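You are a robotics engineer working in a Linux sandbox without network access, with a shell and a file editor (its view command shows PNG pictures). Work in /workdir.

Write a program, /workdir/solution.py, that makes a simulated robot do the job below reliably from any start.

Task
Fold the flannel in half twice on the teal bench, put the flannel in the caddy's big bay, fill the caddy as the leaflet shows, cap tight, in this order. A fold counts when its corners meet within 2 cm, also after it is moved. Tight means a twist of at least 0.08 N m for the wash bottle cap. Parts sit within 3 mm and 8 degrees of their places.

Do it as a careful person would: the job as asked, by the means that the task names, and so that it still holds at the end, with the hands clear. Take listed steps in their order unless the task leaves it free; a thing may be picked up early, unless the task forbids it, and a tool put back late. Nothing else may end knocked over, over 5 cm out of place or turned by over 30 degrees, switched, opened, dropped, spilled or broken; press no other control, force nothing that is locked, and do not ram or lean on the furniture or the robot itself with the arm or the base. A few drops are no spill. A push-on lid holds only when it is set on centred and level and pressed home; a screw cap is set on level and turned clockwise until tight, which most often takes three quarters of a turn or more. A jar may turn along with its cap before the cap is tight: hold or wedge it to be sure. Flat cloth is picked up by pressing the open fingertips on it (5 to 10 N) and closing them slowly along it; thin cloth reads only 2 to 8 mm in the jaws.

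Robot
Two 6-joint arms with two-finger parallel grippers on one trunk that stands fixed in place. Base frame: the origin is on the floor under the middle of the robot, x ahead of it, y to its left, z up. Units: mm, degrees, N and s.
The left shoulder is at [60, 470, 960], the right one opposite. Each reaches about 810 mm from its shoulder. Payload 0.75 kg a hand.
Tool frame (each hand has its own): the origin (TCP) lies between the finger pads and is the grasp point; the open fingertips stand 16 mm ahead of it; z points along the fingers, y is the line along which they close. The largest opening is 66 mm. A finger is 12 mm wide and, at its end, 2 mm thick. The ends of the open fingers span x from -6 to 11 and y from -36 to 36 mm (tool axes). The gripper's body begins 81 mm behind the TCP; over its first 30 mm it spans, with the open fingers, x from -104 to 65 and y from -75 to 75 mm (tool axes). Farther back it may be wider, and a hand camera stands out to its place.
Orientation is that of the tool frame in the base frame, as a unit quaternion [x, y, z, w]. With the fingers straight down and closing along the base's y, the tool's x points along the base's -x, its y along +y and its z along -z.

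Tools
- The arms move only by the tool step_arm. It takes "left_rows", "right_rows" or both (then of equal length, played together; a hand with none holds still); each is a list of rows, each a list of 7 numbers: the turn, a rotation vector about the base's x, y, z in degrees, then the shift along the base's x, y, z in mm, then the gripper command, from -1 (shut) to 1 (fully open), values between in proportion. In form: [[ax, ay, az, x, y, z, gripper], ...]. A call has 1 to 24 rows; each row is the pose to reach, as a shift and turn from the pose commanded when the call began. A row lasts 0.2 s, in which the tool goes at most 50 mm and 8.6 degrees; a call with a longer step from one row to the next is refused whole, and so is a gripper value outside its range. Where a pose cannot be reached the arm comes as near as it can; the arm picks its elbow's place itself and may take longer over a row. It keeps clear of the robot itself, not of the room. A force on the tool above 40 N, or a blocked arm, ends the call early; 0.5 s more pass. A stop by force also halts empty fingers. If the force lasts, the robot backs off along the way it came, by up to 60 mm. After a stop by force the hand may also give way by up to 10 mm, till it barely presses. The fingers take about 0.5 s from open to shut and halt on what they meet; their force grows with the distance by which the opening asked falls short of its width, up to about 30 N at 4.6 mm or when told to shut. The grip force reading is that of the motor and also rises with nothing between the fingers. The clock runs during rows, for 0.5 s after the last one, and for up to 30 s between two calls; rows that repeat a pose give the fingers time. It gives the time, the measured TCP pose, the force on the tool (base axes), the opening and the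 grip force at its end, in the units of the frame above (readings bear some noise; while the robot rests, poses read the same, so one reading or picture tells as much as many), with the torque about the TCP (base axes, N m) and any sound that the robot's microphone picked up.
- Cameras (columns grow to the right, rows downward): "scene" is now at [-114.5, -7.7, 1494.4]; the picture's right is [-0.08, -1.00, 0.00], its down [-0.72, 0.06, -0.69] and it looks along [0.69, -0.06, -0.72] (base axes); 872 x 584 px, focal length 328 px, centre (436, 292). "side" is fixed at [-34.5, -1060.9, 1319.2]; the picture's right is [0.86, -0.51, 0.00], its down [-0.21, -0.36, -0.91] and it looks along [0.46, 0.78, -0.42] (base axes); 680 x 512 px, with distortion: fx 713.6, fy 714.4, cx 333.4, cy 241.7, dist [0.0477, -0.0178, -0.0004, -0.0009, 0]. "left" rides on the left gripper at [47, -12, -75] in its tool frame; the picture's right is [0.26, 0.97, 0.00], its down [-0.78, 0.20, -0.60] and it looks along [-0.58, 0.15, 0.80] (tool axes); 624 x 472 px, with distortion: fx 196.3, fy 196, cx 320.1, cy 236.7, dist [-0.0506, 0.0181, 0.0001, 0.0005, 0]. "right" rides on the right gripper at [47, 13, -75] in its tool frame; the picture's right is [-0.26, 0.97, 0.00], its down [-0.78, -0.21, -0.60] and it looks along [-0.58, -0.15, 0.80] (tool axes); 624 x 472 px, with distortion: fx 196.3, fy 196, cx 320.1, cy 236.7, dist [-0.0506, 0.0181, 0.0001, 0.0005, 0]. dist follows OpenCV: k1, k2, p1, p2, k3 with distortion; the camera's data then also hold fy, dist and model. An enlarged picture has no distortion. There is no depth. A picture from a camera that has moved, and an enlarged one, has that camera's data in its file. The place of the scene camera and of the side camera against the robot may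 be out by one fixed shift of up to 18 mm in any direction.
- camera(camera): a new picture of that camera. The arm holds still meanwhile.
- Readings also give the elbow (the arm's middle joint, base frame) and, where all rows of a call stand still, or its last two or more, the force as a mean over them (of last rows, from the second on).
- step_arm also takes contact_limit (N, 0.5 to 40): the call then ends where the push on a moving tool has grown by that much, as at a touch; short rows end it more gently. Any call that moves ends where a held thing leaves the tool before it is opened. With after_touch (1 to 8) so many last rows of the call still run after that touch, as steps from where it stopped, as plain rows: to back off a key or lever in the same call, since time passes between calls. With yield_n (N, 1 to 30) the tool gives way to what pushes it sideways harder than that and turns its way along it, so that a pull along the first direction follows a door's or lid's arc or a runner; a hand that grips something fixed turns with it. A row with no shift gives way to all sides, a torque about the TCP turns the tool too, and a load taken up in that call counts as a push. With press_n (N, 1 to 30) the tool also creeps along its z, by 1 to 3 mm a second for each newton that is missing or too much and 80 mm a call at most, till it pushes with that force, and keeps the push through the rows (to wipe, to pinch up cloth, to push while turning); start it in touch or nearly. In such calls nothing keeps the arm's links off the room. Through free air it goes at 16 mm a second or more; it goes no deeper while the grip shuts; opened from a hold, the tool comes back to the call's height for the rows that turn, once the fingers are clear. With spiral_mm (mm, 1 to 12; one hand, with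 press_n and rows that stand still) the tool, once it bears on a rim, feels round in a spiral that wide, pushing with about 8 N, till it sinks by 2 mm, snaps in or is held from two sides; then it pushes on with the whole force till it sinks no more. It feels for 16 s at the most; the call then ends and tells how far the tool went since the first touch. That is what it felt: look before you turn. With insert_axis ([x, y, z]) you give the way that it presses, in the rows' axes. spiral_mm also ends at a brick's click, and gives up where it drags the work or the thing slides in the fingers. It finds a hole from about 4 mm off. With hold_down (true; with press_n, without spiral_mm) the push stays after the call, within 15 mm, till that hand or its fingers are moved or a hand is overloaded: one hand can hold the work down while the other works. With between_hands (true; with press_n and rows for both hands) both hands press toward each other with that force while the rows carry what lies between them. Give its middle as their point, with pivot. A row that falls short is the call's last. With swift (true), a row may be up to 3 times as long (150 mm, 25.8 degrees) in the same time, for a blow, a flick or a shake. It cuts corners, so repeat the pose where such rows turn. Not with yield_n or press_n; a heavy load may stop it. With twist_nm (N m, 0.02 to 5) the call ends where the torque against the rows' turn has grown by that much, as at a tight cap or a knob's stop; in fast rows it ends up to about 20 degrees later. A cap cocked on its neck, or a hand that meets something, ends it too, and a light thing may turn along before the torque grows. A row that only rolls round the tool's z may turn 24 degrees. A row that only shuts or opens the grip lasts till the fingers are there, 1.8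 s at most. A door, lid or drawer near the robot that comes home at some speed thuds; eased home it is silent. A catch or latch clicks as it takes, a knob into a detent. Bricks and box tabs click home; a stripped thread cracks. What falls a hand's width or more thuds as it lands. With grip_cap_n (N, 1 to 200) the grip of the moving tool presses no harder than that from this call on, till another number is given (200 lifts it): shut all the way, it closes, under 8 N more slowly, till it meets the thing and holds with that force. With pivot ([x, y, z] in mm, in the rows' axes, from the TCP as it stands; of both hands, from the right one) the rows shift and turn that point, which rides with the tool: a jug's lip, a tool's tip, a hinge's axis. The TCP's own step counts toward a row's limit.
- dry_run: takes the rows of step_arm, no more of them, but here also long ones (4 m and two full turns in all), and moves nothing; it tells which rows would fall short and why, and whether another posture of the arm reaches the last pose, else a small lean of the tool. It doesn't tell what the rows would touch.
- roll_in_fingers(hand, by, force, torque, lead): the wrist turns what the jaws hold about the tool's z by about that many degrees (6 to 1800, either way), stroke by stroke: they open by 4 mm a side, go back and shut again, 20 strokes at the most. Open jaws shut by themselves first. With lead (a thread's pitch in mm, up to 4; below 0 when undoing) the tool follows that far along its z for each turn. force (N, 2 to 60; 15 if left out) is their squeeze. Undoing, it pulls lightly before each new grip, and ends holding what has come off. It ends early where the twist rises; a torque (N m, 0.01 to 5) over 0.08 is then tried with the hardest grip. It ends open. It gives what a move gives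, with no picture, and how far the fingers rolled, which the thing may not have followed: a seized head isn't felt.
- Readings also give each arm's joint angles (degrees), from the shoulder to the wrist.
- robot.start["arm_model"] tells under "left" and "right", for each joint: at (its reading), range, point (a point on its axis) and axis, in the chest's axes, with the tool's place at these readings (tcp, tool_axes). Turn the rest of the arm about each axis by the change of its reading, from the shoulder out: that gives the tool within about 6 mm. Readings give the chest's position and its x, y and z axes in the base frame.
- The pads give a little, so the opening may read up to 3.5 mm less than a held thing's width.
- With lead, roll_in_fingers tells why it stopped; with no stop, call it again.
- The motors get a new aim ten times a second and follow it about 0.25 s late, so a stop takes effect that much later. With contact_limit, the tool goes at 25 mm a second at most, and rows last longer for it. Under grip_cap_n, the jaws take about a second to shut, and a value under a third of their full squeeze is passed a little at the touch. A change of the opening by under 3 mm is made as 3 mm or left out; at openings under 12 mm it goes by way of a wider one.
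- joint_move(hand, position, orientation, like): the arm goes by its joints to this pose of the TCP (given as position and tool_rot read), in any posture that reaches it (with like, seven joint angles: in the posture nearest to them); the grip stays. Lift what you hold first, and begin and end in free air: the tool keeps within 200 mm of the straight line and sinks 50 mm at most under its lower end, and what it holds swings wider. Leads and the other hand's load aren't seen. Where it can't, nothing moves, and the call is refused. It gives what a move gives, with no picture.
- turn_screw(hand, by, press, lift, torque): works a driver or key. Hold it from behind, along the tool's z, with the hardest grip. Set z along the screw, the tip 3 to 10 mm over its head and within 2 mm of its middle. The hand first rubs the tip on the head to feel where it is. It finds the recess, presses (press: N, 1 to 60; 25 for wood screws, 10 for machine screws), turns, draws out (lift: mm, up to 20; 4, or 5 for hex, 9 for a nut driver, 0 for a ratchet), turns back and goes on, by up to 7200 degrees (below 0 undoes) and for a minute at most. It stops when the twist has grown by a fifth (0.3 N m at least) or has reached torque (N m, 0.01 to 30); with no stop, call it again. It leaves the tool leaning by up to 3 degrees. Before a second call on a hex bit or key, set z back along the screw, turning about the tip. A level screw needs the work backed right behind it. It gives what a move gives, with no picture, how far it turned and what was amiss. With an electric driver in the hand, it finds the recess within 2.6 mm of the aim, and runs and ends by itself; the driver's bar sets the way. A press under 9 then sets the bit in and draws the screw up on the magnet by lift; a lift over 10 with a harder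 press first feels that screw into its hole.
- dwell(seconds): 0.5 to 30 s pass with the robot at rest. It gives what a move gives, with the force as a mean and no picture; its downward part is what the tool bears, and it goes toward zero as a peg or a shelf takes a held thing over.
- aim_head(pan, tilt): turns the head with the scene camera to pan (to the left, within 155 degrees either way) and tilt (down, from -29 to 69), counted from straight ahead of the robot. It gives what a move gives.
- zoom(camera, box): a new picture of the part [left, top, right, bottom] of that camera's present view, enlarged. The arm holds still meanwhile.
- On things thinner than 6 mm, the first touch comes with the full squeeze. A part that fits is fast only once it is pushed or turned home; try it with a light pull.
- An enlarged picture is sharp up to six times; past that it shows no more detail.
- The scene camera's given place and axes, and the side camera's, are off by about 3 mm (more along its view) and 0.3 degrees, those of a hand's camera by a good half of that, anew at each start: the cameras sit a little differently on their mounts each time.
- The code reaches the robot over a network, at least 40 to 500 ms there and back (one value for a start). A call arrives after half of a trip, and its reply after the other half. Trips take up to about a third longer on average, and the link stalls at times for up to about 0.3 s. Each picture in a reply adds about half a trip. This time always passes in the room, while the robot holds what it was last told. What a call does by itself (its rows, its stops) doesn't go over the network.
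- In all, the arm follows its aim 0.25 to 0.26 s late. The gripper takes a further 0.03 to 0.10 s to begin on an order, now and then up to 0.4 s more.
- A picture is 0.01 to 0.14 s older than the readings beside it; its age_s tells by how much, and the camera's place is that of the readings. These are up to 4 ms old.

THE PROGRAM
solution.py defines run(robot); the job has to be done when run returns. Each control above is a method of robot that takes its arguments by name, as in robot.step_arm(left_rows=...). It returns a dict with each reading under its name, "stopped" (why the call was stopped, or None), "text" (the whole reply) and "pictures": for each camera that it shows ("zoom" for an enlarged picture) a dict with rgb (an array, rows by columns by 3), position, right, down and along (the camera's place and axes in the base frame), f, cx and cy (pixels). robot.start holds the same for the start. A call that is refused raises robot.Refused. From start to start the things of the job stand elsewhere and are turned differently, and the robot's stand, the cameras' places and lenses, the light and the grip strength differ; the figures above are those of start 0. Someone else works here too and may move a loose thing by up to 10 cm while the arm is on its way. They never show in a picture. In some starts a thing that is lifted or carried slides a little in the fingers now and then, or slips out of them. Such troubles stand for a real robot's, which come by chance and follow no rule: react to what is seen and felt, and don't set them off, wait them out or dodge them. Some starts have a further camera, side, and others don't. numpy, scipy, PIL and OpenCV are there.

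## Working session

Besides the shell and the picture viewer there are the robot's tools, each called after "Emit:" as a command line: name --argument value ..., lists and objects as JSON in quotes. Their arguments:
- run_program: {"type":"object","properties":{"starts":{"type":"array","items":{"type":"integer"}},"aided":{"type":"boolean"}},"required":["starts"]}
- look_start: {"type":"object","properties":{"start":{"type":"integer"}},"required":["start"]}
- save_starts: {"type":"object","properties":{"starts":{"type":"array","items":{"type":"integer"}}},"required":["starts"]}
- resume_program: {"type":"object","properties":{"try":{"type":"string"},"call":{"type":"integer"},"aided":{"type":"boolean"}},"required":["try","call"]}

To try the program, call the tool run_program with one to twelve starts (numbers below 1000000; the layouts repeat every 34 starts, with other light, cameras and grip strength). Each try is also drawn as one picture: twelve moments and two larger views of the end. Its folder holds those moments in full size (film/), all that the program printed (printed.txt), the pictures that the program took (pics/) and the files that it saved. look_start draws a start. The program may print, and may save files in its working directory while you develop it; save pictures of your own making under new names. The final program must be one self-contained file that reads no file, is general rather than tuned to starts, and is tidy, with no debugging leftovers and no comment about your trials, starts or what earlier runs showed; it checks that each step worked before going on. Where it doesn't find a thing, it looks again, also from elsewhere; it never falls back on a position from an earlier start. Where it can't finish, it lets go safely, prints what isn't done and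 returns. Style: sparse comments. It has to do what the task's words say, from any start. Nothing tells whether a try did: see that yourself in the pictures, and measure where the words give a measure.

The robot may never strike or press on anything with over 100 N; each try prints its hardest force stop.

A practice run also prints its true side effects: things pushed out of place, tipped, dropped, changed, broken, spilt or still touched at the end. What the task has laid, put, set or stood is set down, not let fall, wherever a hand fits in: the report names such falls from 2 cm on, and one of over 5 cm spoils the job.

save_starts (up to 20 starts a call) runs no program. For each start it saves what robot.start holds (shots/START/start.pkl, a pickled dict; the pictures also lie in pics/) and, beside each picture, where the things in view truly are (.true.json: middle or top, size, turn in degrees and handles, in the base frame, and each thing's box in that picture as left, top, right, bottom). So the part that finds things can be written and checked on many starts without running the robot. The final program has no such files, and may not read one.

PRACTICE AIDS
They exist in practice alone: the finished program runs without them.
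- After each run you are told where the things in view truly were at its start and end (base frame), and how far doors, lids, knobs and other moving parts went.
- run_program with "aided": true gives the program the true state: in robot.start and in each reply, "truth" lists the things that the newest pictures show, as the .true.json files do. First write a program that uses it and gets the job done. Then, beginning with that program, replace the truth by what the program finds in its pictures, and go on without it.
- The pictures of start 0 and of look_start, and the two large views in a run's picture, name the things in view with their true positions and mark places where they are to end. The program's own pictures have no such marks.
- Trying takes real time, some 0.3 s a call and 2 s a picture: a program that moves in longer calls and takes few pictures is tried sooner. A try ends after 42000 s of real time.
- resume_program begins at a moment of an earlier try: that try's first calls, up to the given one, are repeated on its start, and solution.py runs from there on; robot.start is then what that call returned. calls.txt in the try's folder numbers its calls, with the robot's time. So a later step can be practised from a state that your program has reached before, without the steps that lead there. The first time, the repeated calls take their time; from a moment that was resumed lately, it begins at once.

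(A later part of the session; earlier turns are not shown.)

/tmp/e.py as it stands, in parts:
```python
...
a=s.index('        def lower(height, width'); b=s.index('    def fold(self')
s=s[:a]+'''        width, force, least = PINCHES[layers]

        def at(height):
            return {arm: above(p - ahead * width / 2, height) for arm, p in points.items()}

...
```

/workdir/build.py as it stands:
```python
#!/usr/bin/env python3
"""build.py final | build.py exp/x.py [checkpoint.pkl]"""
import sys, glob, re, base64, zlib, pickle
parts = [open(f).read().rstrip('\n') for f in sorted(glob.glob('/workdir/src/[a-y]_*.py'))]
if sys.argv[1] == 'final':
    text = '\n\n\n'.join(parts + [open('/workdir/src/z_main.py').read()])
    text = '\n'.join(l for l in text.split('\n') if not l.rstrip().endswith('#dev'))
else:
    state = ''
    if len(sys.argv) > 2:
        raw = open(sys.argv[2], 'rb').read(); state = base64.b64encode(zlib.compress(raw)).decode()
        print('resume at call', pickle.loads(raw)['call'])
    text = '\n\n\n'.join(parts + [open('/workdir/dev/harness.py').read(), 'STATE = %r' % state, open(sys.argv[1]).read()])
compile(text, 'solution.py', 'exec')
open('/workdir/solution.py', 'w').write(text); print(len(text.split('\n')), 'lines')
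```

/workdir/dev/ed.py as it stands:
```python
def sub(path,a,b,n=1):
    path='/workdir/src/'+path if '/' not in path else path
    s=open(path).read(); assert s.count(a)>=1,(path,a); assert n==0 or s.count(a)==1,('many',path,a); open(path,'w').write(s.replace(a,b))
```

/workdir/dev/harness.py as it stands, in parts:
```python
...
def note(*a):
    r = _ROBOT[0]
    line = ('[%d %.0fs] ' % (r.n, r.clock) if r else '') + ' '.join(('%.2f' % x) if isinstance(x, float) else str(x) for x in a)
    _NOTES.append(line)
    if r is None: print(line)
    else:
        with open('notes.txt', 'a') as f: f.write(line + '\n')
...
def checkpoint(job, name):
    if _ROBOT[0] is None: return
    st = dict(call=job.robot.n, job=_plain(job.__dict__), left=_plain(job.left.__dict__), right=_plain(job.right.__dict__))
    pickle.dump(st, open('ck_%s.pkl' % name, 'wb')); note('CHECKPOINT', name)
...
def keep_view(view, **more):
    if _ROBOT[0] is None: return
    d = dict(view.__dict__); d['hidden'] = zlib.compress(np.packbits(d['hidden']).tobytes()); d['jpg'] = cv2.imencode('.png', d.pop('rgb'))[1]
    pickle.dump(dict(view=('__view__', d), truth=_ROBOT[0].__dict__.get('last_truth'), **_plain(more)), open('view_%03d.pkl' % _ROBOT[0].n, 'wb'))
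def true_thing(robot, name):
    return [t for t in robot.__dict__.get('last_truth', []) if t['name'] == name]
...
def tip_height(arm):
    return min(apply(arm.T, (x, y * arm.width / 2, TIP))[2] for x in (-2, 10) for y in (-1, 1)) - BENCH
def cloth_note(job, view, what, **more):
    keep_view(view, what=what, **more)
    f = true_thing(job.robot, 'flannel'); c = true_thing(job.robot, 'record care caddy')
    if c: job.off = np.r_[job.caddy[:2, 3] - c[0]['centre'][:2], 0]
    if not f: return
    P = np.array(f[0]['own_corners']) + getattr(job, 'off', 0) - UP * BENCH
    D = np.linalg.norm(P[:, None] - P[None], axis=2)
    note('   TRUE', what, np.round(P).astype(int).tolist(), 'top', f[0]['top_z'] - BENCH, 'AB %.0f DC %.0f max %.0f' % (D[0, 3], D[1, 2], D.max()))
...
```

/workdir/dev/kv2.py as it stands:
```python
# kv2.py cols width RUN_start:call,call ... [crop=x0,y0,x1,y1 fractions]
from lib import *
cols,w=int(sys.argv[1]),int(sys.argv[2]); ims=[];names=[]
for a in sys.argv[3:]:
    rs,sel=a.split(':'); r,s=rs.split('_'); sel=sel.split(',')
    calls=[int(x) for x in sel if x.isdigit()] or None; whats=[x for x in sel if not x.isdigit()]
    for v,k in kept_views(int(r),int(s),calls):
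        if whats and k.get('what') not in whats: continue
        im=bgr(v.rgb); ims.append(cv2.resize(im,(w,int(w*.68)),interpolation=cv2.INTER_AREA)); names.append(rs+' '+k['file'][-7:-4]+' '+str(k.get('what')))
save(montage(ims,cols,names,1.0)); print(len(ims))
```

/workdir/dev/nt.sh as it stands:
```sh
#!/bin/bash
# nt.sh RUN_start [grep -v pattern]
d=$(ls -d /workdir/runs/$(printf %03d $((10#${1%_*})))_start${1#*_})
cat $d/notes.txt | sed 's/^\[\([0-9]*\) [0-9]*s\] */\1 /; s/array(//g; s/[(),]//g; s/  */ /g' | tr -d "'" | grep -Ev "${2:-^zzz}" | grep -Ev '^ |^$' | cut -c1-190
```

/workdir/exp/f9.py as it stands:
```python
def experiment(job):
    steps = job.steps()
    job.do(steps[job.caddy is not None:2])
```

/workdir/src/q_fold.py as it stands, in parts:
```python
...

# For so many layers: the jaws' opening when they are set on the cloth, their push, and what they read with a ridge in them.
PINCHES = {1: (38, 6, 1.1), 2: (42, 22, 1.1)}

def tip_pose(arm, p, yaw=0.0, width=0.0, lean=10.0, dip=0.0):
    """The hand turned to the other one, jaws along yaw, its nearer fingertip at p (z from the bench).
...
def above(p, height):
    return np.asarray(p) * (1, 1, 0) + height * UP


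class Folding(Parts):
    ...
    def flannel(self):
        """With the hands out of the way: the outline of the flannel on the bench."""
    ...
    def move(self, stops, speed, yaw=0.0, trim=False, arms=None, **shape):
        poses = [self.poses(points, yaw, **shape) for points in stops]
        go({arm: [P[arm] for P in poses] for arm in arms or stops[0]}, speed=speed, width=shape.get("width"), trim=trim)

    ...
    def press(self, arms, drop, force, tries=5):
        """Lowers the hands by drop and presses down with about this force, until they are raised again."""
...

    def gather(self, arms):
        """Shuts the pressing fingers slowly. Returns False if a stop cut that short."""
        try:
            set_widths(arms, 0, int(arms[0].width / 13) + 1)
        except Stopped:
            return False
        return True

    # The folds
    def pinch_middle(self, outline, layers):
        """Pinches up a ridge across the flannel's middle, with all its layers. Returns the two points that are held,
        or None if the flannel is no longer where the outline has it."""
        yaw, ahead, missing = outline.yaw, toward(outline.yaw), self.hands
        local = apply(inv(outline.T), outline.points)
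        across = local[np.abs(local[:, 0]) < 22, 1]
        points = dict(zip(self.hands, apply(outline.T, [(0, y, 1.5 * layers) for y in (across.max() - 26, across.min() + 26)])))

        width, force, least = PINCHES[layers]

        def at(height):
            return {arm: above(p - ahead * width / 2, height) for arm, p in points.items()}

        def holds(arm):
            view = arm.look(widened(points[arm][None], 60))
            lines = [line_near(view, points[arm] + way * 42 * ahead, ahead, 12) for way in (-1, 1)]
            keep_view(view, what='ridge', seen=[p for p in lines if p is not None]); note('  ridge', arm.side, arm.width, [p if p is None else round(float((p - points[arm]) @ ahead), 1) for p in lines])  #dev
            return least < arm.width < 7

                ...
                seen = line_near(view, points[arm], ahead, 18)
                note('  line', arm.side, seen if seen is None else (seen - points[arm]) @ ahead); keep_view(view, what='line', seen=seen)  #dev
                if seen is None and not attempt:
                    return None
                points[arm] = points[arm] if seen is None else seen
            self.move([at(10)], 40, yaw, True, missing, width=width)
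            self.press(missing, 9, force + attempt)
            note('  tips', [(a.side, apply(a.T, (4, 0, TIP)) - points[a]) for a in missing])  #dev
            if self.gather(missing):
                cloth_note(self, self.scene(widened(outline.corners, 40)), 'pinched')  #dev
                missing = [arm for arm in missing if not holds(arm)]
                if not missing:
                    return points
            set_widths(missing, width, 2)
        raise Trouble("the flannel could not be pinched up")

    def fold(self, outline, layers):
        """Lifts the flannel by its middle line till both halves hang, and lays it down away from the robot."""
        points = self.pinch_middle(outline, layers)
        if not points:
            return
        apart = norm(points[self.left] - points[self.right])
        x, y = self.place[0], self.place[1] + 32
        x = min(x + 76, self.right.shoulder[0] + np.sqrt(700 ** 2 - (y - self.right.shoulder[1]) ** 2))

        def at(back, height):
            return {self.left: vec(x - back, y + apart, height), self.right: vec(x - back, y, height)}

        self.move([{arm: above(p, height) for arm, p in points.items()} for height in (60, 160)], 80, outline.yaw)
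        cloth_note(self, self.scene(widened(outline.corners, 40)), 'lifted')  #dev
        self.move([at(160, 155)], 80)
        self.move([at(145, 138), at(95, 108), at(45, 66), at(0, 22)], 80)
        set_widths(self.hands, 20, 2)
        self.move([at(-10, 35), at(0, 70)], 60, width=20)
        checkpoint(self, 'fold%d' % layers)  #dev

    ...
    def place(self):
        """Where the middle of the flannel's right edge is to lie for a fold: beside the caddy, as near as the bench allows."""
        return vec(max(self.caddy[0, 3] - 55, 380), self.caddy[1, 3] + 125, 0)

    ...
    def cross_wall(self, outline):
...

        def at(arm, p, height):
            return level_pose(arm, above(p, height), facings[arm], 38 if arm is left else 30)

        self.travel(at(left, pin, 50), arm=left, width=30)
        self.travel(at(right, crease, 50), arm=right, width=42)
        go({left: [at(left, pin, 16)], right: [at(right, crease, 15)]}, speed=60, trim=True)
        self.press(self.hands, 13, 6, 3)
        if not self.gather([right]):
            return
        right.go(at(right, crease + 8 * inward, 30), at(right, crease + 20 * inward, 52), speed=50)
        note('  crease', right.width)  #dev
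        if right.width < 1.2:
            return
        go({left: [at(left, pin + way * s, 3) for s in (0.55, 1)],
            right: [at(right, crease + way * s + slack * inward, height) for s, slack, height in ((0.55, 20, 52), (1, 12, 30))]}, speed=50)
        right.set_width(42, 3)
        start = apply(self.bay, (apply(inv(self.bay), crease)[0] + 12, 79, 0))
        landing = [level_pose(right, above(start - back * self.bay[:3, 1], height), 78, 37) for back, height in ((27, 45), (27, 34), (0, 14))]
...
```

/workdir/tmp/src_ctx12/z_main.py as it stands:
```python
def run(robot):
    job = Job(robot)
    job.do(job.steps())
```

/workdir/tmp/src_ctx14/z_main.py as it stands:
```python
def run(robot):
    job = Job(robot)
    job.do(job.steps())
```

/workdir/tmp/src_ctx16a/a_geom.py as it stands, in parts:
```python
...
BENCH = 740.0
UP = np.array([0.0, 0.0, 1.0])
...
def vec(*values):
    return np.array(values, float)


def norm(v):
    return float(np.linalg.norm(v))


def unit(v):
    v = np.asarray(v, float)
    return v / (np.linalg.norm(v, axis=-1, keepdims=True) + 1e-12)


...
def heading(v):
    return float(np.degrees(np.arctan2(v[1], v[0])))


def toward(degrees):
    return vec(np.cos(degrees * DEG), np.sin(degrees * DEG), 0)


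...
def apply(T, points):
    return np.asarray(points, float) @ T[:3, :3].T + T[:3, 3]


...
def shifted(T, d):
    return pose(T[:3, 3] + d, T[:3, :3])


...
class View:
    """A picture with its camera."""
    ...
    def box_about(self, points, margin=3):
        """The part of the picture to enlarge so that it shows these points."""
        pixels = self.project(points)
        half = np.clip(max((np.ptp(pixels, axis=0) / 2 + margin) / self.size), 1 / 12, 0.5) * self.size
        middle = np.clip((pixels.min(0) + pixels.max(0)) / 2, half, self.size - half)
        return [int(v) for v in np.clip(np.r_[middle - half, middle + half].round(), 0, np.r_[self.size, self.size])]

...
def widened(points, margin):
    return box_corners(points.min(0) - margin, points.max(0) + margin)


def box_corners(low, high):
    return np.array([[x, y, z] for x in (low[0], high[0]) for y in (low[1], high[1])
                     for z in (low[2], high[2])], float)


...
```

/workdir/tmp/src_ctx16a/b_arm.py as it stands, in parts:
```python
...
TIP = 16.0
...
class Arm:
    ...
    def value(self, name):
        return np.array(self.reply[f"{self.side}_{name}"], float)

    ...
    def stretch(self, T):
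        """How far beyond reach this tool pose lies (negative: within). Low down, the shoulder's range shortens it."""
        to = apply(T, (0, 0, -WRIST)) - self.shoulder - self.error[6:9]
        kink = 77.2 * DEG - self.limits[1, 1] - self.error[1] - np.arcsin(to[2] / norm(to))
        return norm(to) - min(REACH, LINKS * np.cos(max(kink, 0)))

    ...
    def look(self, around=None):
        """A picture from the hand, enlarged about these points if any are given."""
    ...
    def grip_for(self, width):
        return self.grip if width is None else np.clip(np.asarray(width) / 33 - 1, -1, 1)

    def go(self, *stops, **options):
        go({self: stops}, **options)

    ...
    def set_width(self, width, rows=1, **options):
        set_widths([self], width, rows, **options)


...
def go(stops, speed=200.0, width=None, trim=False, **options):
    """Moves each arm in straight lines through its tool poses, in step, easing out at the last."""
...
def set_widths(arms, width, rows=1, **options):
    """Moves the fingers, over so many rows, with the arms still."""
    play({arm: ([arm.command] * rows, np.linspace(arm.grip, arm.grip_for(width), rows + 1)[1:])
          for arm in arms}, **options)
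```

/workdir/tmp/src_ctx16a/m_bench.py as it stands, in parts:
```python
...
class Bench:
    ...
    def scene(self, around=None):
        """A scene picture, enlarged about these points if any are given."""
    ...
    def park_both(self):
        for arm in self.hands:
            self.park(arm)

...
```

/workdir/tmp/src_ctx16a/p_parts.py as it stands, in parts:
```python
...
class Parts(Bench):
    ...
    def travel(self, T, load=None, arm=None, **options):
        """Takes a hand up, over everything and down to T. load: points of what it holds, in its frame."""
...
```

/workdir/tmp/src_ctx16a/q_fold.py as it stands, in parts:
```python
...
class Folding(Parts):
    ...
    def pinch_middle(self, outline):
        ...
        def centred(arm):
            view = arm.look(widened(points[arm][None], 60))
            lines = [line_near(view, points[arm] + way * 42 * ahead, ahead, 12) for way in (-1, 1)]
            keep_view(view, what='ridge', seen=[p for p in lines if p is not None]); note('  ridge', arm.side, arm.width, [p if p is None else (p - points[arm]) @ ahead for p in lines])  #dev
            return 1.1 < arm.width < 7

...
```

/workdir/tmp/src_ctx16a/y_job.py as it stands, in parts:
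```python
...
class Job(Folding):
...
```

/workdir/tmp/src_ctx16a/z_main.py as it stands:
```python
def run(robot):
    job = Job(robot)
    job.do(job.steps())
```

View /workdir/tmp/a.png

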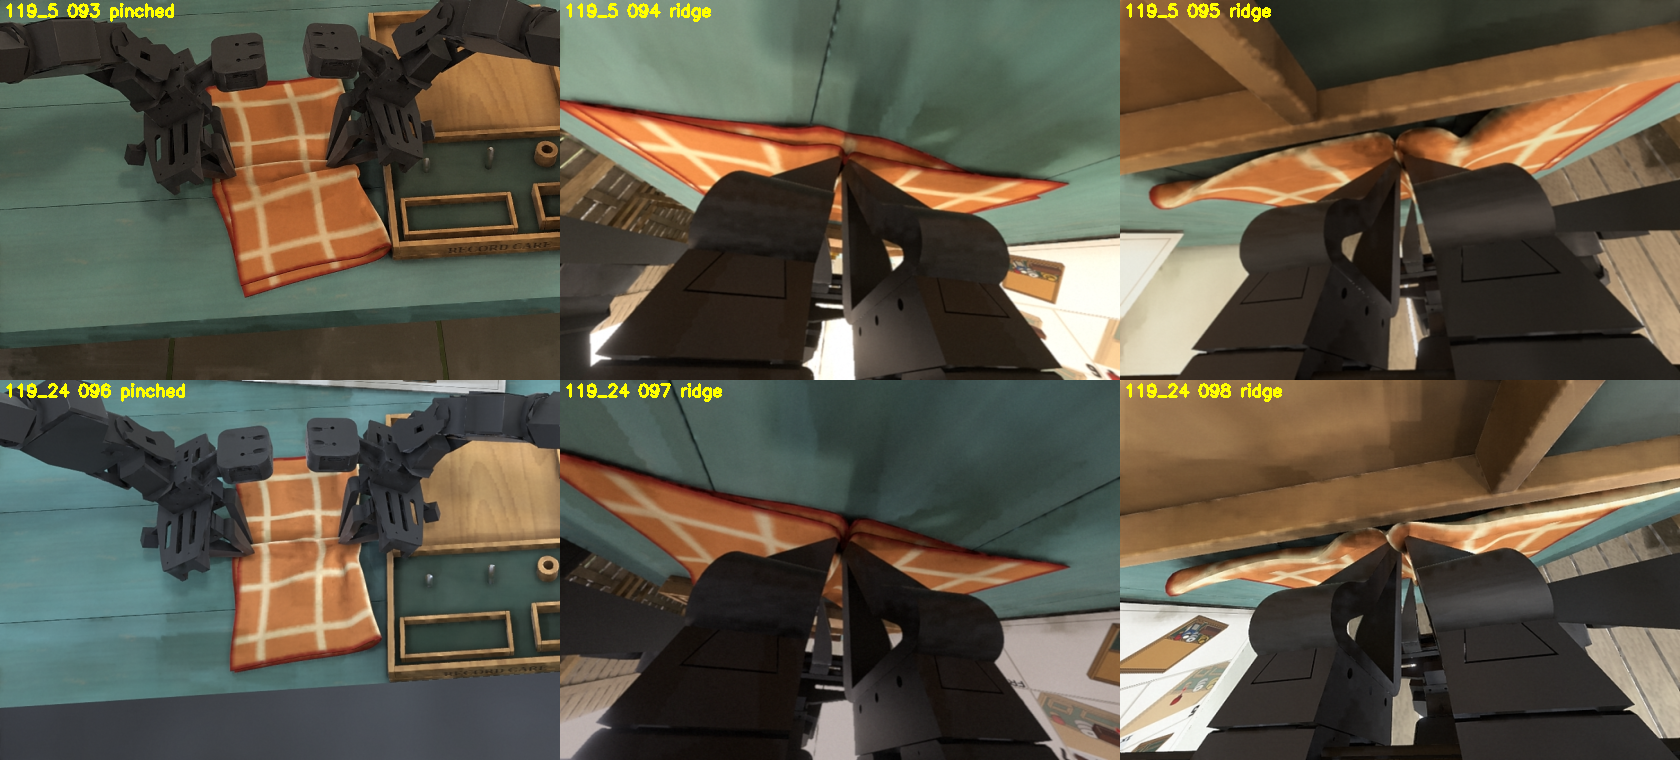

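```bash
cd /workdir
cat > exp/n_base.py <<'EOF'
def corners_now(job, keep=None):
    view = job.scene(box_corners(job.place + vec(-200, 0, 0), job.place + vec(200, 200, 0)))
    if keep: keep_view(view, what=keep)
    f = true_thing(job.robot, 'flannel')
    return np.array(f[0]['own_corners']) + job.off - UP * BENCH

def probe(job, dx, W, N, inset=26, lean=26, steps=None, rows=2, reopen=True, dip=0.0):
    arm = job.left
    A, D, C, B = corners_now(job)
    ahead = unit((A - D) * (1, 1, 0)); yaw = heading(ahead)
    p = (A + D) / 2 + ahead * dx + toward(yaw - 90) * inset
    at = lambda h, w=W: tip_pose(arm, above(p - ahead * w / 2, h), yaw, width=w, lean=lean, dip=dip)
    job.travel(at(35), arm=arm, width=W)
    arm.go(at(20), speed=50, trim=True); arm.go(at(10), speed=40, trim=True)
    job.press([arm], 9, N)
    A, D, C, B = corners_now(job); o, i = norm(A - D), norm(B - C)
    out = ['PROBE dx%d W%d N%d in%d lean%d' % (dx, W, N, inset, lean), 'off(%.0f,%.0f)' % tuple((apply(arm.T, (4, 0, TIP)) - p)[:2]), 'h%.1f f%.0f |' % (tip_height(arm), arm.value('wrist_force')[2])]
    for w in steps or (W - 8, W - 16, W - 26, 0):
        try: arm.set_width(w, rows)
        except Stopped: out.append('STOP')
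        A, D, C, B = corners_now(job, 'step')
        out.append('w%.1f %.0f/%.0f' % (arm.width, o - norm(A - D), i - norm(B - C)))
    out.append('h%.1f f%.0f' % (tip_height(arm), arm.value('wrist_force')[2]))
    keep_view(arm.look(widened(p[None], 50)), what='ridge')
    if reopen:
        arm.set_width(W, 3)
        arm.go(shifted(arm.aim, 40 * UP), speed=60)
        A, D, C, B = corners_now(job)
        out.append('| back %.0f/%.0f B-A %s C-D %s' % (o - norm(A - D), i - norm(B - C), (B - A).round().astype(int)[:2], (C - D).round().astype(int)[:2]))
    note(*out); print(*out)
EOF
cat > /tmp/n1.py <<'EOF'
def experiment(job):
    probe(job, 0, 42, 8)
    probe(job, 57, 42, 20)
    probe(job, -57, 42, 8, inset=12, lean=5)
    probe(job, 114, 66, 8, steps=(58, 50, 40, 25, 0))
    probe(job, -114, 42, 20, inset=12, lean=5)
EOF
cat exp/n_base.py /tmp/n1.py > exp/n1.py && ./build.py exp/n1.py runs/119_start5/ck_placed2.pkl
```

```text
resume at call 82
2228 lines
```

Emit:
resume_program --try "119_start5" --call 82 --aided true

```text
start 5: the program ran to its end; ended at 281 s after 99 calls; force stops 0; side effects: none; picture: runs/120_start5/film.png
truly, at the start (base frame, mm): flannel middle [511.0, 173.0, 741.0], its own corners [[325.0, 294.0, 741.0], [388.0, -1.0, 741.0], [686.0, 56.0, 741.0], [624.0, 352.0, 743.0]], 100% lying open; teal bench top [670.0, -20.0, 740.0], turned -90.0 degrees; caddy's big bay top [601.0, -170.0, 748.0], turned -90.0 degrees; velvet record brush middle [376.0, -417.0, 758.0], turned 109.0 degrees; record wash bottle middle [774.0, -379.0, 780.0], turned -127.0 degrees; record weight middle [617.0, -405.0, 758.0], turned -59.0 degrees; spindle adapter middle [705.0, -390.0, 749.0], turned -115.0 degrees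; spindle adapter middle [484.0, -492.0, 749.0], turned -58.0 degrees; stylus brush middle [503.0, -429.0, 760.0], turned -48.0 degrees; wash bottle cap middle [541.0, -359.0, 749.0], turned -131.0 degrees; record care caddy middle [535.0, -170.0, 761.0], turned -90.0 degrees
truly, at the end (base frame, mm): flannel middle [507.0, 62.0, 744.0], its own corners [[633.0, 125.0, 752.0], [377.0, 140.0, 750.0], [372.0, 127.0, 743.0], [653.0, 123.0, 741.0]], 49% lying open; teal bench top [670.0, -20.0, 740.0], turned -90.0 degrees; caddy's big bay top [601.0, -170.0, 748.0], turned -90.0 degrees; velvet record brush middle [376.0, -417.0, 758.0], turned 109.0 degrees; record wash bottle middle [774.0, -379.0, 780.0], turned -127.0 degrees; record weight middle [617.0, -405.0, 758.0], turned -59.0 degrees; spindle adapter middle [705.0, -390.0, 749.0], turned -115.0 degrees; spindle adapter middle [484.0, -492.0, 749.0], turned -58.0 degrees; stylus brush middle [503.0, -429.0, 760.0], turned -48.0 degrees; wash bottle cap middle [541.0, -359.0, 749.0], turned -131.0 degrees; record care caddy middle [535.0, -170.0, 761.0], turned -90.0 degrees; brush stand middle [645.0, -335.0, 749.0], turned -180.0 degrees
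PROBE dx0 W42 N8 in26 lean26 off(0,1) h1.9 f8 | w33.5 11/11 w25.4 18/12 w14.9 33/12 w7.1 43/12 h1.9 f8 | back 29/0 B-A [ 14 -22] C-D [-16 -15]
PROBE dx57 W42 N20 in26 lean26 off(0,-1) h1.8 f19 | w34.1 7/7 w26.0 16/15 w14.6 29/29 w10.2 36/36 h1.6 f18 | back 7/12 B-A [ 14 -21] C-D [-11 -10]
PROBE dx-57 W42 N8 in12 lean5 off(-1,1) h1.6 f11 | w33.5 7/6 w25.1 10/9 w14.6 17/7 w8.7 16/7 h1.3 f10 | back -7/0 B-A [ 11 -22] C-D [-6 -8]
PROBE dx114 W66 N8 in26 lean26 off(1,1) h1.5 f11 | w58.9 -5/-4 w48.0 -2/-8 w40.3 6/-8 w25.4 20/-7 w4.0 47/-6 h1.7 f9 | back 28/17 B-A [20  0] C-D [-6 -9]
PROBE dx-114 W42 N20 in12 lean5 off(-2,2) h1.8 f20 | w34.4 -2/0 w25.4 -1/4 STOP w14.6 0/5 w3.1 3/11 h2.2 f1 | back -8/-7 B-A [20 -2] C-D [ -5 -13]
```

```bash
cd /workdir && cat > exp/n2_base.py <<'EOF'
def corners_now(job, keep=None):
    view = job.scene(box_corners(job.place + vec(-200, 0, 0), job.place + vec(200, 200, 0)))
    if keep: keep_view(view, what=keep)
    f = true_thing(job.robot, 'flannel'); job.top = f[0]['top_z'] - BENCH
    return np.array(f[0]['own_corners']) + job.off - UP * BENCH
def say(*a):
    note(*a); print(*a)
def offsets(job, what):
    A, D, C, B = P = corners_now(job, what); f = lambda v: '(%d,%d,%d)' % tuple(v)
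    say(what, 'B%s C%s D%s top%.0f max%.0f' % (f(B - A), f(C - A), f(D - A), job.top, np.linalg.norm(P[:, None] - P[None], axis=2).max()), 'w', [round(a.width, 1) for a in job.hands])
def stepwise(steps, rows=2):
    def gather(job, arms):
        P0 = corners_now(job); ahead = unit((P0[0] - P0[1]) * (1, 1, 0)); side = toward(heading(ahead) + 90)
        say('pressed', ['h%.1f f%.0f' % (tip_height(a), a.value('wrist_force')[2]) for a in arms])
        for w in steps:
            try:
                if callable(w): w(job, arms)
                else: set_widths(arms, w, rows)
            except Stopped: say('STOP')
            d = corners_now(job, 'step') - P0
            say('  w', [round(a.width, 1) for a in arms], 'outer %.0f+%.0f inner %.0f+%.0f' % (-d[0] @ ahead, d[1] @ ahead, -d[3] @ ahead, d[2] @ ahead), 'side', (d @ side).round().astype(int), ['h%.1f f%.0f' % (tip_height(a), a.value('wrist_force')[2]) for a in arms])
        return True
    return gather
def fold(self, outline, layers):
    points = self.pinch_middle(outline, layers)
    apart = norm(points[self.left] - points[self.right])
    x, y = self.place[0], self.place[1] + 32
    x = min(x + 76, self.right.shoulder[0] + np.sqrt(690 ** 2 - (y - self.right.shoulder[1]) ** 2))
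    def at(back, height):
        return {self.left: vec(x - back, y + apart, height), self.right: vec(x - back, y, height)}
    self.move([{arm: above(p, height) for arm, p in points.items()} for height in (60, 160)], 80, outline.yaw)
    offsets(self, 'lifted')
    self.move([at(160, 155)], 80)
    checkpoint(self, 'hung')
    lay(self, at)
    self.park_both(); offsets(self, 'laid')
    checkpoint(self, 'fold2')
def lay(self, at):
    self.move([at(145, 138), at(95, 108), at(45, 66), at(0, 20)], 80)
    offsets(self, 'down')
    set_widths(self.hands, 24, 2)
    offsets(self, 'open')
    self.move([at(0, 14), at(-16, 9)], 40, width=24)
    offsets(self, 'rolled')
    self.move([at(-16, 70)], 60, width=24)
Job.fold = fold
def experiment(job):
    job.fold(job.flannel(), 2)
EOF
cat > /tmp/v.py <<'EOF'
PINCHES[2] = (50, 18, 0.5)
Job.gather = stepwise((42, 34, 26, 16, 0))
EOF
cat exp/n2_base.py /tmp/v.py > exp/n2.py && sed -i 's/return least < arm.width < 7/return least < arm.width < 14/' src/q_fold.py && ./build.py exp/n2.py runs/119_start5/ck_placed2.pkl; cd dev; python3 fs.py 118_5
```

```text
resume at call 82
2242 lines
== 118_5 slid L 3.00 R 1.00 g 266/273 h[5.8, 7.1] p 231/273 wL 3.10 [-31.3, 32.2] wR 2.20 [-43.5, 44.5] 
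  62 lifted B-A(2,-15,-8) C-D(6,-7,-6) top178 
  71 flannel B-A(2,-8,-2) C-D(1,-7,-1) top27 slid 
  85 flannel B-A(-8,-4,-2) C-D(-8,-4,-1) top27 L 4.75 R -3.50 g 283/286 h[6.9, 3.8] p 263/288 wL 2.20 [-39.5, None] wR 2.80 [-34.8, 45.8] 
  102 lifted B(24,-64,-25) C(-40,-52,-25) D(-29,-21,3) top178 max74 
  111 flannel B(2,-79,0) C(-49,-54,0) D(-20,-17,0) top38 max79 !TROUBLE Traceback (most recent call last): 
  112 flannel B(2,-79,0) C(-49,-54,0) D(-20,-17,0) top38 max79 !TROUBLE Traceback (most recent call last): 
  113 flannel B(2,-79,0) C(-49,-54,0) D(-20,-17,0) top38 max79 !TROUBLE Traceback (most recent call last):
```

Emit:
resume_program --try "119_start5" --call 82 --aided true

```text
start 5: the program ran to its end; ended at 219 s after 41 calls; force stops 0; side effects: none; picture: runs/121_start5/film.png
truly, at the start (base frame, mm): flannel middle [511.0, 173.0, 741.0], its own corners [[325.0, 294.0, 741.0], [388.0, -1.0, 741.0], [686.0, 56.0, 741.0], [624.0, 352.0, 743.0]], 100% lying open; teal bench top [670.0, -20.0, 740.0], turned -90.0 degrees; caddy's big bay top [601.0, -170.0, 748.0], turned -90.0 degrees; velvet record brush middle [376.0, -417.0, 758.0], turned 109.0 degrees; record wash bottle middle [774.0, -379.0, 780.0], turned -127.0 degrees; record weight middle [617.0, -405.0, 758.0], turned -59.0 degrees; spindle adapter middle [705.0, -390.0, 749.0], turned -115.0 degrees; spindle adapter middle [484.0, -492.0, 749.0], turned -58.0 degrees; stylus brush middle [503.0, -429.0, 760.0], turned -48.0 degrees; wash bottle cap middle [541.0, -359.0, 749.0], turned -131.0 degrees; record care caddy middle [535.0, -170.0, 761.0], turned -90.0 degrees
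truly, at the end (base frame, mm): flannel middle [512.0, 36.0, 745.0], its own corners [[457.0, 121.0, 741.0], [440.0, 109.0, 744.0], [434.0, 111.0, 741.0], [448.0, 106.0, 742.0]], 27% lying open; teal bench top [670.0, -20.0, 740.0], turned -90.0 degrees; caddy's big bay top [601.0, -170.0, 748.0], turned -90.0 degrees; velvet record brush middle [376.0, -417.0, 758.0], turned 109.0 degrees; record wash bottle middle [774.0, -379.0, 780.0], turned -127.0 degrees; record weight middle [617.0, -405.0, 758.0], turned -59.0 degrees; spindle adapter middle [705.0, -390.0, 749.0], turned -115.0 degrees; spindle adapter middle [484.0, -492.0, 749.0], turned -58.0 degrees; stylus brush middle [503.0, -429.0, 760.0], turned -48.0 degrees; wash bottle cap middle [541.0, -359.0, 749.0], turned -131.0 degrees; brush stand middle [645.0, -335.0, 749.0], turned -180.0 degrees; record care caddy middle [535.0, -170.0, 761.0], turned -90.0 degrees
pressed ['h1.5 f17', 'h-1.2 f16']
  w [41.5, 40.9] outer 3+5 inner 4+5 side [ 1 -1 -1  1] ['h1.6 f18', 'h-1.1 f14']
  w [33.5, 33.2] outer 8+10 inner 8+9 side [ 3 -1 -1  3] ['h1.5 f18', 'h-1.2 f15']
STOP
  w [24.8, 24.5] outer 13+15 inner 13+14 side [5 1 1 5] ['h2.1 f2', 'h-0.1 f2']
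  w [15.2, 17.1] outer 15+17 inner 14+17 side [8 1 2 8] ['h2.3 f2', 'h-0.0 f1']
  w [3.1, 2.2] outer 16+17 inner 14+16 side [ 3 -2  1  5] ['h2.5 f2', 'h-0.3 f1']
lifted B(-4,-9,-1) C(-37,-15,-4) D(-36,-12,6) top174 max40 w [3.1, 2.2]
down B(-8,-17,1) C(-22,-11,0) D(-17,-10,3) top32 max25 w [3.1, 2.2]
open B(-8,-16,1) C(-23,-10,0) D(-18,-10,3) top27 max25 w [24.2, 24.2]
rolled B(-8,-15,1) C(-22,-10,0) D(-17,-12,3) top20 max24 w [24.2, 24.2]
laid B(-9,-15,1) C(-23,-10,0) D(-17,-12,3) top22 max25 w [24.2, 24.2]
```

```bash
cd /workdir/dev && python3 kv2.py 3 600 121_5:lifted,down,open,rolled,laid; ./nt.sh 121_5 xxx | grep -E 'STOP|CHECK|ridge|line' | cut -c1-200
```

```text
5
83 outline [[325.0 96.0] [336.0 -51.0] [640.0 -22.0] [623.0 126.0]] [311.55 152.94] 5.54
87 line left 2.25
88 line right -1.50
98 STOP stopped in row 2 right hand: the held thing left the tool; the commanded pose is now the measured one
98 STOPPED stopped in row 2 right hand: the held thing left the tool; the commanded pose is now the measured one
98 STOP
105 ridge left 3.10 [-41.2 49.8]
106 ridge right 2.20 [-47.7 51.8]
109 CHECKPOINT hung
123 CHECKPOINT fold2
```

View /workdir/tmp/a.png

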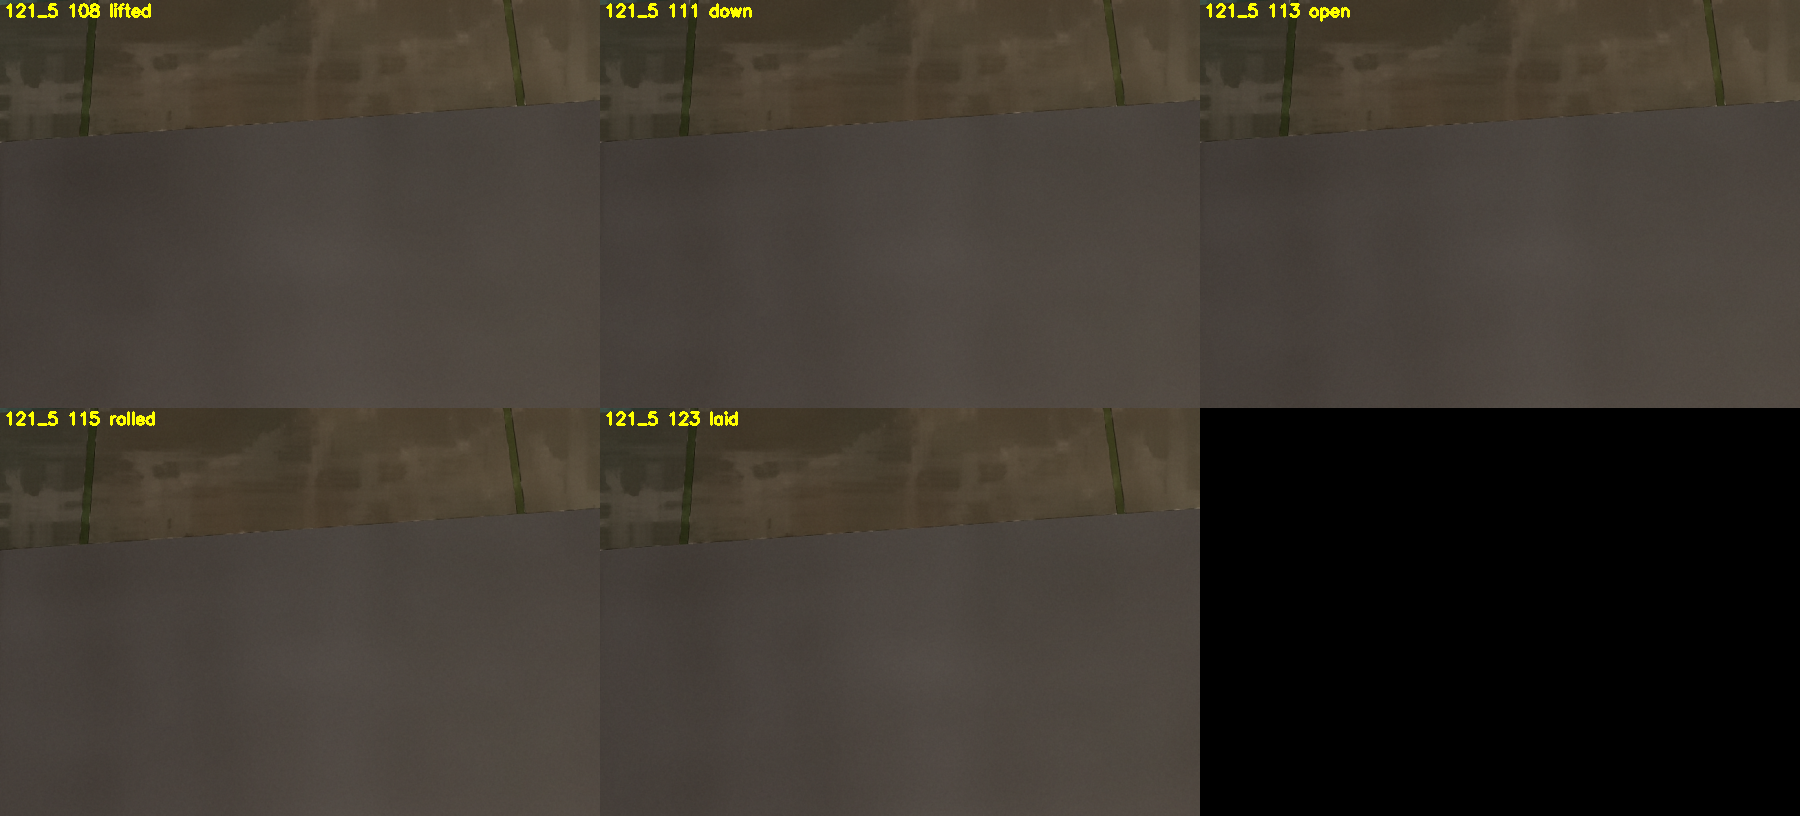

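```bash
cd /workdir && sed -i 's/job.place + vec(-200, 0, 0), job.place + vec(200, 200, 0)/job.place + vec(-120, 0, BENCH), job.place + vec(130, 180, BENCH + 60)/' exp/n2_base.py && ls runs/121_start5/pics | head -5; cat src/m_bench.py | sed -n 1,60p; cd dev; python3 fs.py 113_62 116_5 | cut -c1-200
```

```text
106_zoom.json
106_zoom.png
107_zoom.json
107_zoom.png
112_zoom.json
# ---------------------------------------------------------------- getting to know the bench

class Bench:
    """The two arms and the scene camera, brought into one frame by way of the caddy."""

    def __init__(self, robot):
        self.robot = robot
        self.hands = self.left, self.right = Arm(robot, "left"), Arm(robot, "right")
        self.scene_fix = np.eye(4)
        self.caddy = self.area = self.leaflet = None

    def scene(self, around=None):
        """A scene picture, enlarged about these points if any are given."""
        if around is None:
            view = self.wide = View(self.robot.camera(camera="scene")["pictures"]["scene"])
        else:
            self.wide.T = self.scene_fix @ self.wide.told
            view = View(self.robot.zoom(camera="scene", box=self.wide.box_about(around))["pictures"]["zoom"])
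        view.T = self.scene_fix @ view.told
        return view

    def rise(self, arm, height):
        for _ in range(3):
            with suppress(Stopped):
                if arm.aim[2, 3] < BENCH + height - 10:
                    arm.go(arm.raised(arm.aim, height))
            arm.sync()

    def park(self, arm):
        side = np.sign(arm.shoulder[1])
        target = hand_pose(arm.shoulder + vec(270, -20 * side, 80), 0)
        self.rise(arm, 170)
        if norm(gap(target, arm.T)[:3]) > 40:
            arm.swing(target)

    def park_both(self):
        for arm in self.hands:
            self.park(arm)

    def find_caddy(self):
        """Finds the caddy with the scene camera; the first sight of it fixes that camera's place."""
        self.park_both()
        for pan, tilt in ((-4, 49), (-4, 58), (-25, 49), (20, 49), (-4, 40)):
            first = self.caddy is None
            doubt = vec(12, 12, 11, 0.35 * DEG, 0.35 * DEG, 2 * DEG) if first else vec(8, 8, 1, 0.2 * DEG, 0.2 * DEG, 2 * DEG)
            self.robot.aim_head(pan=pan, tilt=tilt)
            score, rough = spot_caddy(self.scene())
            if score < 0.25:
                continue
            fit = fit_caddy(self.scene(apply(rough, OUTLINE * 1.12)), rough, np.diag(doubt ** 2))
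            note('survey', score, fit.share, fit.count, fit.T[:3, 3], rotvec_of(fit.T[:3, :3]) / DEG)  #dev
            if fit.share > (0.55 if first else 0.4):
                self.caddy = flat_pose(*fit.T[:2, 3], heading(fit.T[:3, 0]))
                if first:
                    self.scene_fix, self.area = self.caddy @ inv(fit.T), self.caddy[:3, 3].copy()
                    self.wide.T = self.scene_fix @ self.wide.told
                if self.leaflet is None:
                    self.leaflet = spot_leaflet(self.wide, self.caddy)
                if self.leaflet is not None:
                    return
== 113_62 
  80 flannel B-A(-4,5,3) C-D(-2,-1,2) top16 0.29884422 10.00 -2.75 1.00 0.29025164 10.50 3.50 1.00 0.31281734 9.50 0.50 1.00 0.2933317 10.00 0.75 1.00 
  97 lifted B(5,14,7) C(-22,19,4) D(-19,19,1) top171 max29 
  99 lifted B(6,14,11) C(-20,10,5) D(-15,11,3) top165 max27 
  101 half B(-3,12,2) C(-21,14,0) D(-8,21,0) top128 max25 
  103 half B(-4,11,5) C(-21,13,0) D(-8,21,0) top80 max25 
  105 half B(-5,11,6) C(-13,15,0) D(-3,21,0) top24 max21 
  112 flannel B(-5,10,5) C(-14,15,0) D(-4,21,0) top23 max21
== 116_5 slid L 5.75 R 0.00 wL 4.00 [np.float64(-42.00000000000002), np.float64(44.00000000000005)] wR 2.80 [np.float64(-40.75000000000001), np.float64(40.74999999999995)] 
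  68 flannel B-A(-3,-3,3) C-D(4,-4,2) top15 slid 
  82 flannel B-A(-3,2,3) C-D(-5,-3,7) top15 
  101 over B(-9,2,6) C(-32,12,17) D(-29,18,18) top40 max39 
  106 over B(-8,3,4) C(-59,12,17) D(-56,18,18) top40 max63 
  111 over B(-8,3,4) C(-58,14,17) D(-55,20,18) top39 max62 
  116 over B(-8,3,3) C(-85,20,16) D(-82,26,17) top38 max89 
  122 unrolled B(-9,3,2) C(-13,-14,3) D(-80,69,18) top22 max108 
  127 flannel B(-9,3,2) C(-13,-14,3) D(-80,69,18) top22 max108 
  128 packet B(-9,3,2) C(-13,-14,3) D(-80,69,18) top22 max108 slid 
  145 packet B(-2,-9,2) C(19,-8,4) D(-48,-98,17) top25 max113 
  149 patted B(-1,-8,1) C(19,-7,0) D(-50,-95,17) top25 max113 
  156 packet B(-2,-8,2) C(19,-7,3) D(-50,-96,17) top25 max113 slid 
  173 packet B(-1,-8,2) C(20,-6,3) D(-44,-98,17) top21 max113 slid 
  190 packet B(0,-8,2) C(20,-4,3) D(-32,-103,17) top21 max113 
  208 pressed B(0,-8,2) C(21,-2,3) D(-34,-62,58) top59 max98 
  216 packet B(1,-10,2) C(20,1,3) D(27,-24,2) top37 max36 
  225 packet B(2,-6,2) C(20,0,3) D(27,-18,8) top35 max33 
  229 patted B(5,-3,1) C(21,0,4) D(29,-12,2) top35 max31 
  236 packet B(5,-4,2) C(22,0,4) D(30,-13,2) top35 max33
```

```bash
cd /workdir && cat > /tmp/v.py <<'EOF'
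def side_view(job, p):
    try:
        wide = View(job.robot.camera(camera='side')['pictures']['side'])
        keep_view(View(job.robot.zoom(camera='side', box=wide.box_about(widened(p[None], 90)))['pictures']['zoom']), what='side')
    except job.robot.Refused: pass
def experiment(self):
    apart = self.left.aim[1, 3] - self.right.aim[1, 3]
    tips = {a: apply(a.aim, (4, 0, TIP)) for a in self.hands}
    apart = norm(tips[self.left] - tips[self.right]); x, y = self.place[0] + 10, self.place[1] + 32
    def at(back, height):
        return {self.left: vec(x - back, y + apart, height), self.right: vec(x - back, y, height)}
    def mv(stops, speed, **shape):
        poses = [self.poses(at(b, h), 0, dip=d, **shape) for b, h, d in stops]
        go({arm: [P[arm] for P in poses] for arm in self.hands}, speed=speed, width=shape.get('width'))
    mv([(160, 158, 0)], 80)
    mv([(145, 138, 0), (95, 108, 0), (45, 66, 0), (10, 20, 0)], 80); offsets(self, 'down')
    mv([(0, 8, 0)], 40); offsets(self, 'low')
    mv([(-6, 10, -15)], 40); offsets(self, 'dip15')
    mv([(-12, 10, -30)], 40); offsets(self, 'dip30'); say([(a.stretch(a.aim), a.aim[:3, 2]) for a in self.hands])
    set_widths(self.hands, 14, 2); offsets(self, 'open')
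    mv([(-40, 40, -30), (-40, 70, 0)], 60, width=14)
    self.park_both(); offsets(self, 'laid'); side_view(self, vec(x - 40, y + 40, BENCH))
    checkpoint(self, 'fold2')
EOF
cat exp/n2_base.py /tmp/v.py > exp/n3.py && ./build.py exp/n3.py runs/121_start5/ck_hung.pkl
```

```text
resume at call 109
2263 lines
```

Emit:
resume_program --try "121_start5" --call 109 --aided true

```text
start 5: the program ran to its end; ended at 230 s after 21 calls; force stops 0; side effects: none; picture: runs/122_start5/film.png
truly, at the start (base frame, mm): flannel middle [511.0, 173.0, 741.0], its own corners [[325.0, 294.0, 741.0], [388.0, -1.0, 741.0], [686.0, 56.0, 741.0], [624.0, 352.0, 743.0]], 100% lying open; teal bench top [670.0, -20.0, 740.0], turned -90.0 degrees; caddy's big bay top [601.0, -170.0, 748.0], turned -90.0 degrees; velvet record brush middle [376.0, -417.0, 758.0], turned 109.0 degrees; record wash bottle middle [774.0, -379.0, 780.0], turned -127.0 degrees; record weight middle [617.0, -405.0, 758.0], turned -59.0 degrees; spindle adapter middle [705.0, -390.0, 749.0], turned -115.0 degrees; spindle adapter middle [484.0, -492.0, 749.0], turned -58.0 degrees; stylus brush middle [503.0, -429.0, 760.0], turned -48.0 degrees; wash bottle cap middle [541.0, -359.0, 749.0], turned -131.0 degrees; record care caddy middle [535.0, -170.0, 761.0], turned -90.0 degrees
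truly, at the end (base frame, mm): flannel middle [439.0, 35.0, 747.0], its own corners [[377.0, 119.0, 741.0], [368.0, 105.0, 745.0], [359.0, 104.0, 743.0], [367.0, 100.0, 742.0]], 27% lying open; teal bench top [670.0, -20.0, 740.0], turned -90.0 degrees; caddy's big bay top [601.0, -170.0, 748.0], turned -90.0 degrees; velvet record brush middle [376.0, -417.0, 758.0], turned 109.0 degrees; record wash bottle middle [774.0, -379.0, 780.0], turned -127.0 degrees; record weight middle [617.0, -405.0, 758.0], turned -59.0 degrees; spindle adapter middle [705.0, -390.0, 749.0], turned -115.0 degrees; spindle adapter middle [484.0, -492.0, 749.0], turned -58.0 degrees; stylus brush middle [503.0, -429.0, 760.0], turned -48.0 degrees; wash bottle cap middle [541.0, -359.0, 749.0], turned -131.0 degrees; brush stand middle [645.0, -335.0, 749.0], turned -180.0 degrees; record care caddy middle [535.0, -170.0, 761.0], turned -90.0 degrees
down B(-11,-21,0) C(-28,-12,0) D(-21,-10,1) top32 max30 w [3.1, 2.2]
low B(-10,-20,0) C(-19,-14,0) D(-12,-15,3) top27 max24 w [3.1, 2.2]
dip15 B(-10,-20,0) C(-19,-14,1) D(-11,-15,4) top28 max24 w [2.8, 2.2]
dip30 B(-10,-20,1) C(-17,-15,2) D(-10,-15,4) top28 max23 w [2.8, 2.2]
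[(np.float64(-8.41943104870984), array([-0.35, -0.57, -0.74])), (np.float64(-9.572036318202095), array([-0.22,  0.62, -0.76]))]
open B(-10,-20,1) C(-18,-16,1) D(-10,-16,4) top28 max24 w [14.3, 14.3]
laid B(-10,-19,1) C(-18,-15,2) D(-9,-14,4) top28 max24 w [14.3, 14.3]
```

```bash
cd /workdir
cd dev && cat > /tmp/e.py <<'EOF'
from ed import sub
sub('q_fold.py', '''# For so many layers: the jaws' opening when they are set on the cloth, their push, and what they read with a ridge in them.
PINCHES = {1: (38, 6, 1.1), 2: (42, 22, 1.1)}''', '''# For so many layers: the jaws' opening when they are set on the cloth, their push, and down to what opening they push.
PINCHES = {1: (38, 6, 0), 2: (50, 18, 21)}''')
sub('q_fold.py', '''    def gather(self, arms):
        """Shuts the pressing fingers slowly. Returns False if a stop cut that short."""
        try:
            set_widths(arms, 0, int(arms[0].width / 13) + 1)
        except Stopped:
            return False
        return True
''', '''    def gather(self, arms, force, width=0):
        """Shuts the pressing fingers slowly. From this width on they only brush the cloth."""
        for _ in range(4):
            try:
                set_widths(arms, width, int((arms[0].width - width) / 8) + 1)
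                break
            except Stopped:
                if max(arm.width for arm in arms) < width + 5:
                    break
                for arm in arms:
                    arm.grip = arm.grip_for(arm.width)
                self.press(arms, 0, force)
        if width:
            cloth_note(self, self.scene(widened(self.left.aim[None, :3, 3], 160)), 'gathered')  #dev
            for arm in arms:
                arm.push = 0.0
            go({arm: [shifted(arm.T, UP)] for arm in arms}, speed=30)
            note('  raised', [round(tip_height(a), 1) for a in arms], [round(a.value('wrist_force')[2]) for a in arms])  #dev
        for _ in range(2):
            with suppress(Stopped):
                return set_widths(arms, 0, int(arms[0].width / 8) + 1)
''')
sub('q_fold.py', 'width, force, least = PINCHES[layers]', 'width, force, ridge = PINCHES[layers]')
sub('q_fold.py', 'return least < arm.width < 14', 'return 1.1 < arm.width < 7')
sub('q_fold.py', '''            if self.gather(missing):
                cloth_note(self, self.scene(widened(outline.corners, 40)), 'pinched')  #dev
                missing = [arm for arm in missing if not holds(arm)]
                if not missing:
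                    return points
''', '''            self.gather(missing, force, ridge)
            cloth_note(self, self.scene(widened(outline.corners, 40)), 'pinched')  #dev
            missing = [arm for arm in missing if not holds(arm)]
            if not missing:
                return points
''')
sub('q_fold.py', '''        x = min(x + 76, self.right.shoulder[0] + np.sqrt(700 ** 2 - (y - self.right.shoulder[1]) ** 2))''', '''        x = min(x + 80, self.right.shoulder[0] + np.sqrt(700 ** 2 - (y - self.right.shoulder[1]) ** 2))''')
sub('q_fold.py', '''        self.move([at(160, 155)], 80)
        self.move([at(145, 138), at(95, 108), at(45, 66), at(0, 22)], 80)
        set_widths(self.hands, 20, 2)
        self.move([at(-10, 35), at(0, 70)], 60, width=20)''', '''        self.move([at(168, 155)], 80)
        checkpoint(self, 'hung%d' % layers)  #dev
        self.move([at(153, 138), at(103, 108), at(55, 64), at(14, 18), at(0, 3 + 3 * layers)], 80)
        set_widths(self.hands, 20, 2)
        self.move([at(-10, 35), at(0, 70)], 60, width=20)''')
sub('q_fold.py', '''        if not self.gather([right]):
            return
''', '''        self.gather([right], 6)
''')
EOF
python3 - < /tmp/e.py && cd .. && ./build.py exp/f9.py
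```

```text
2209 lines
```

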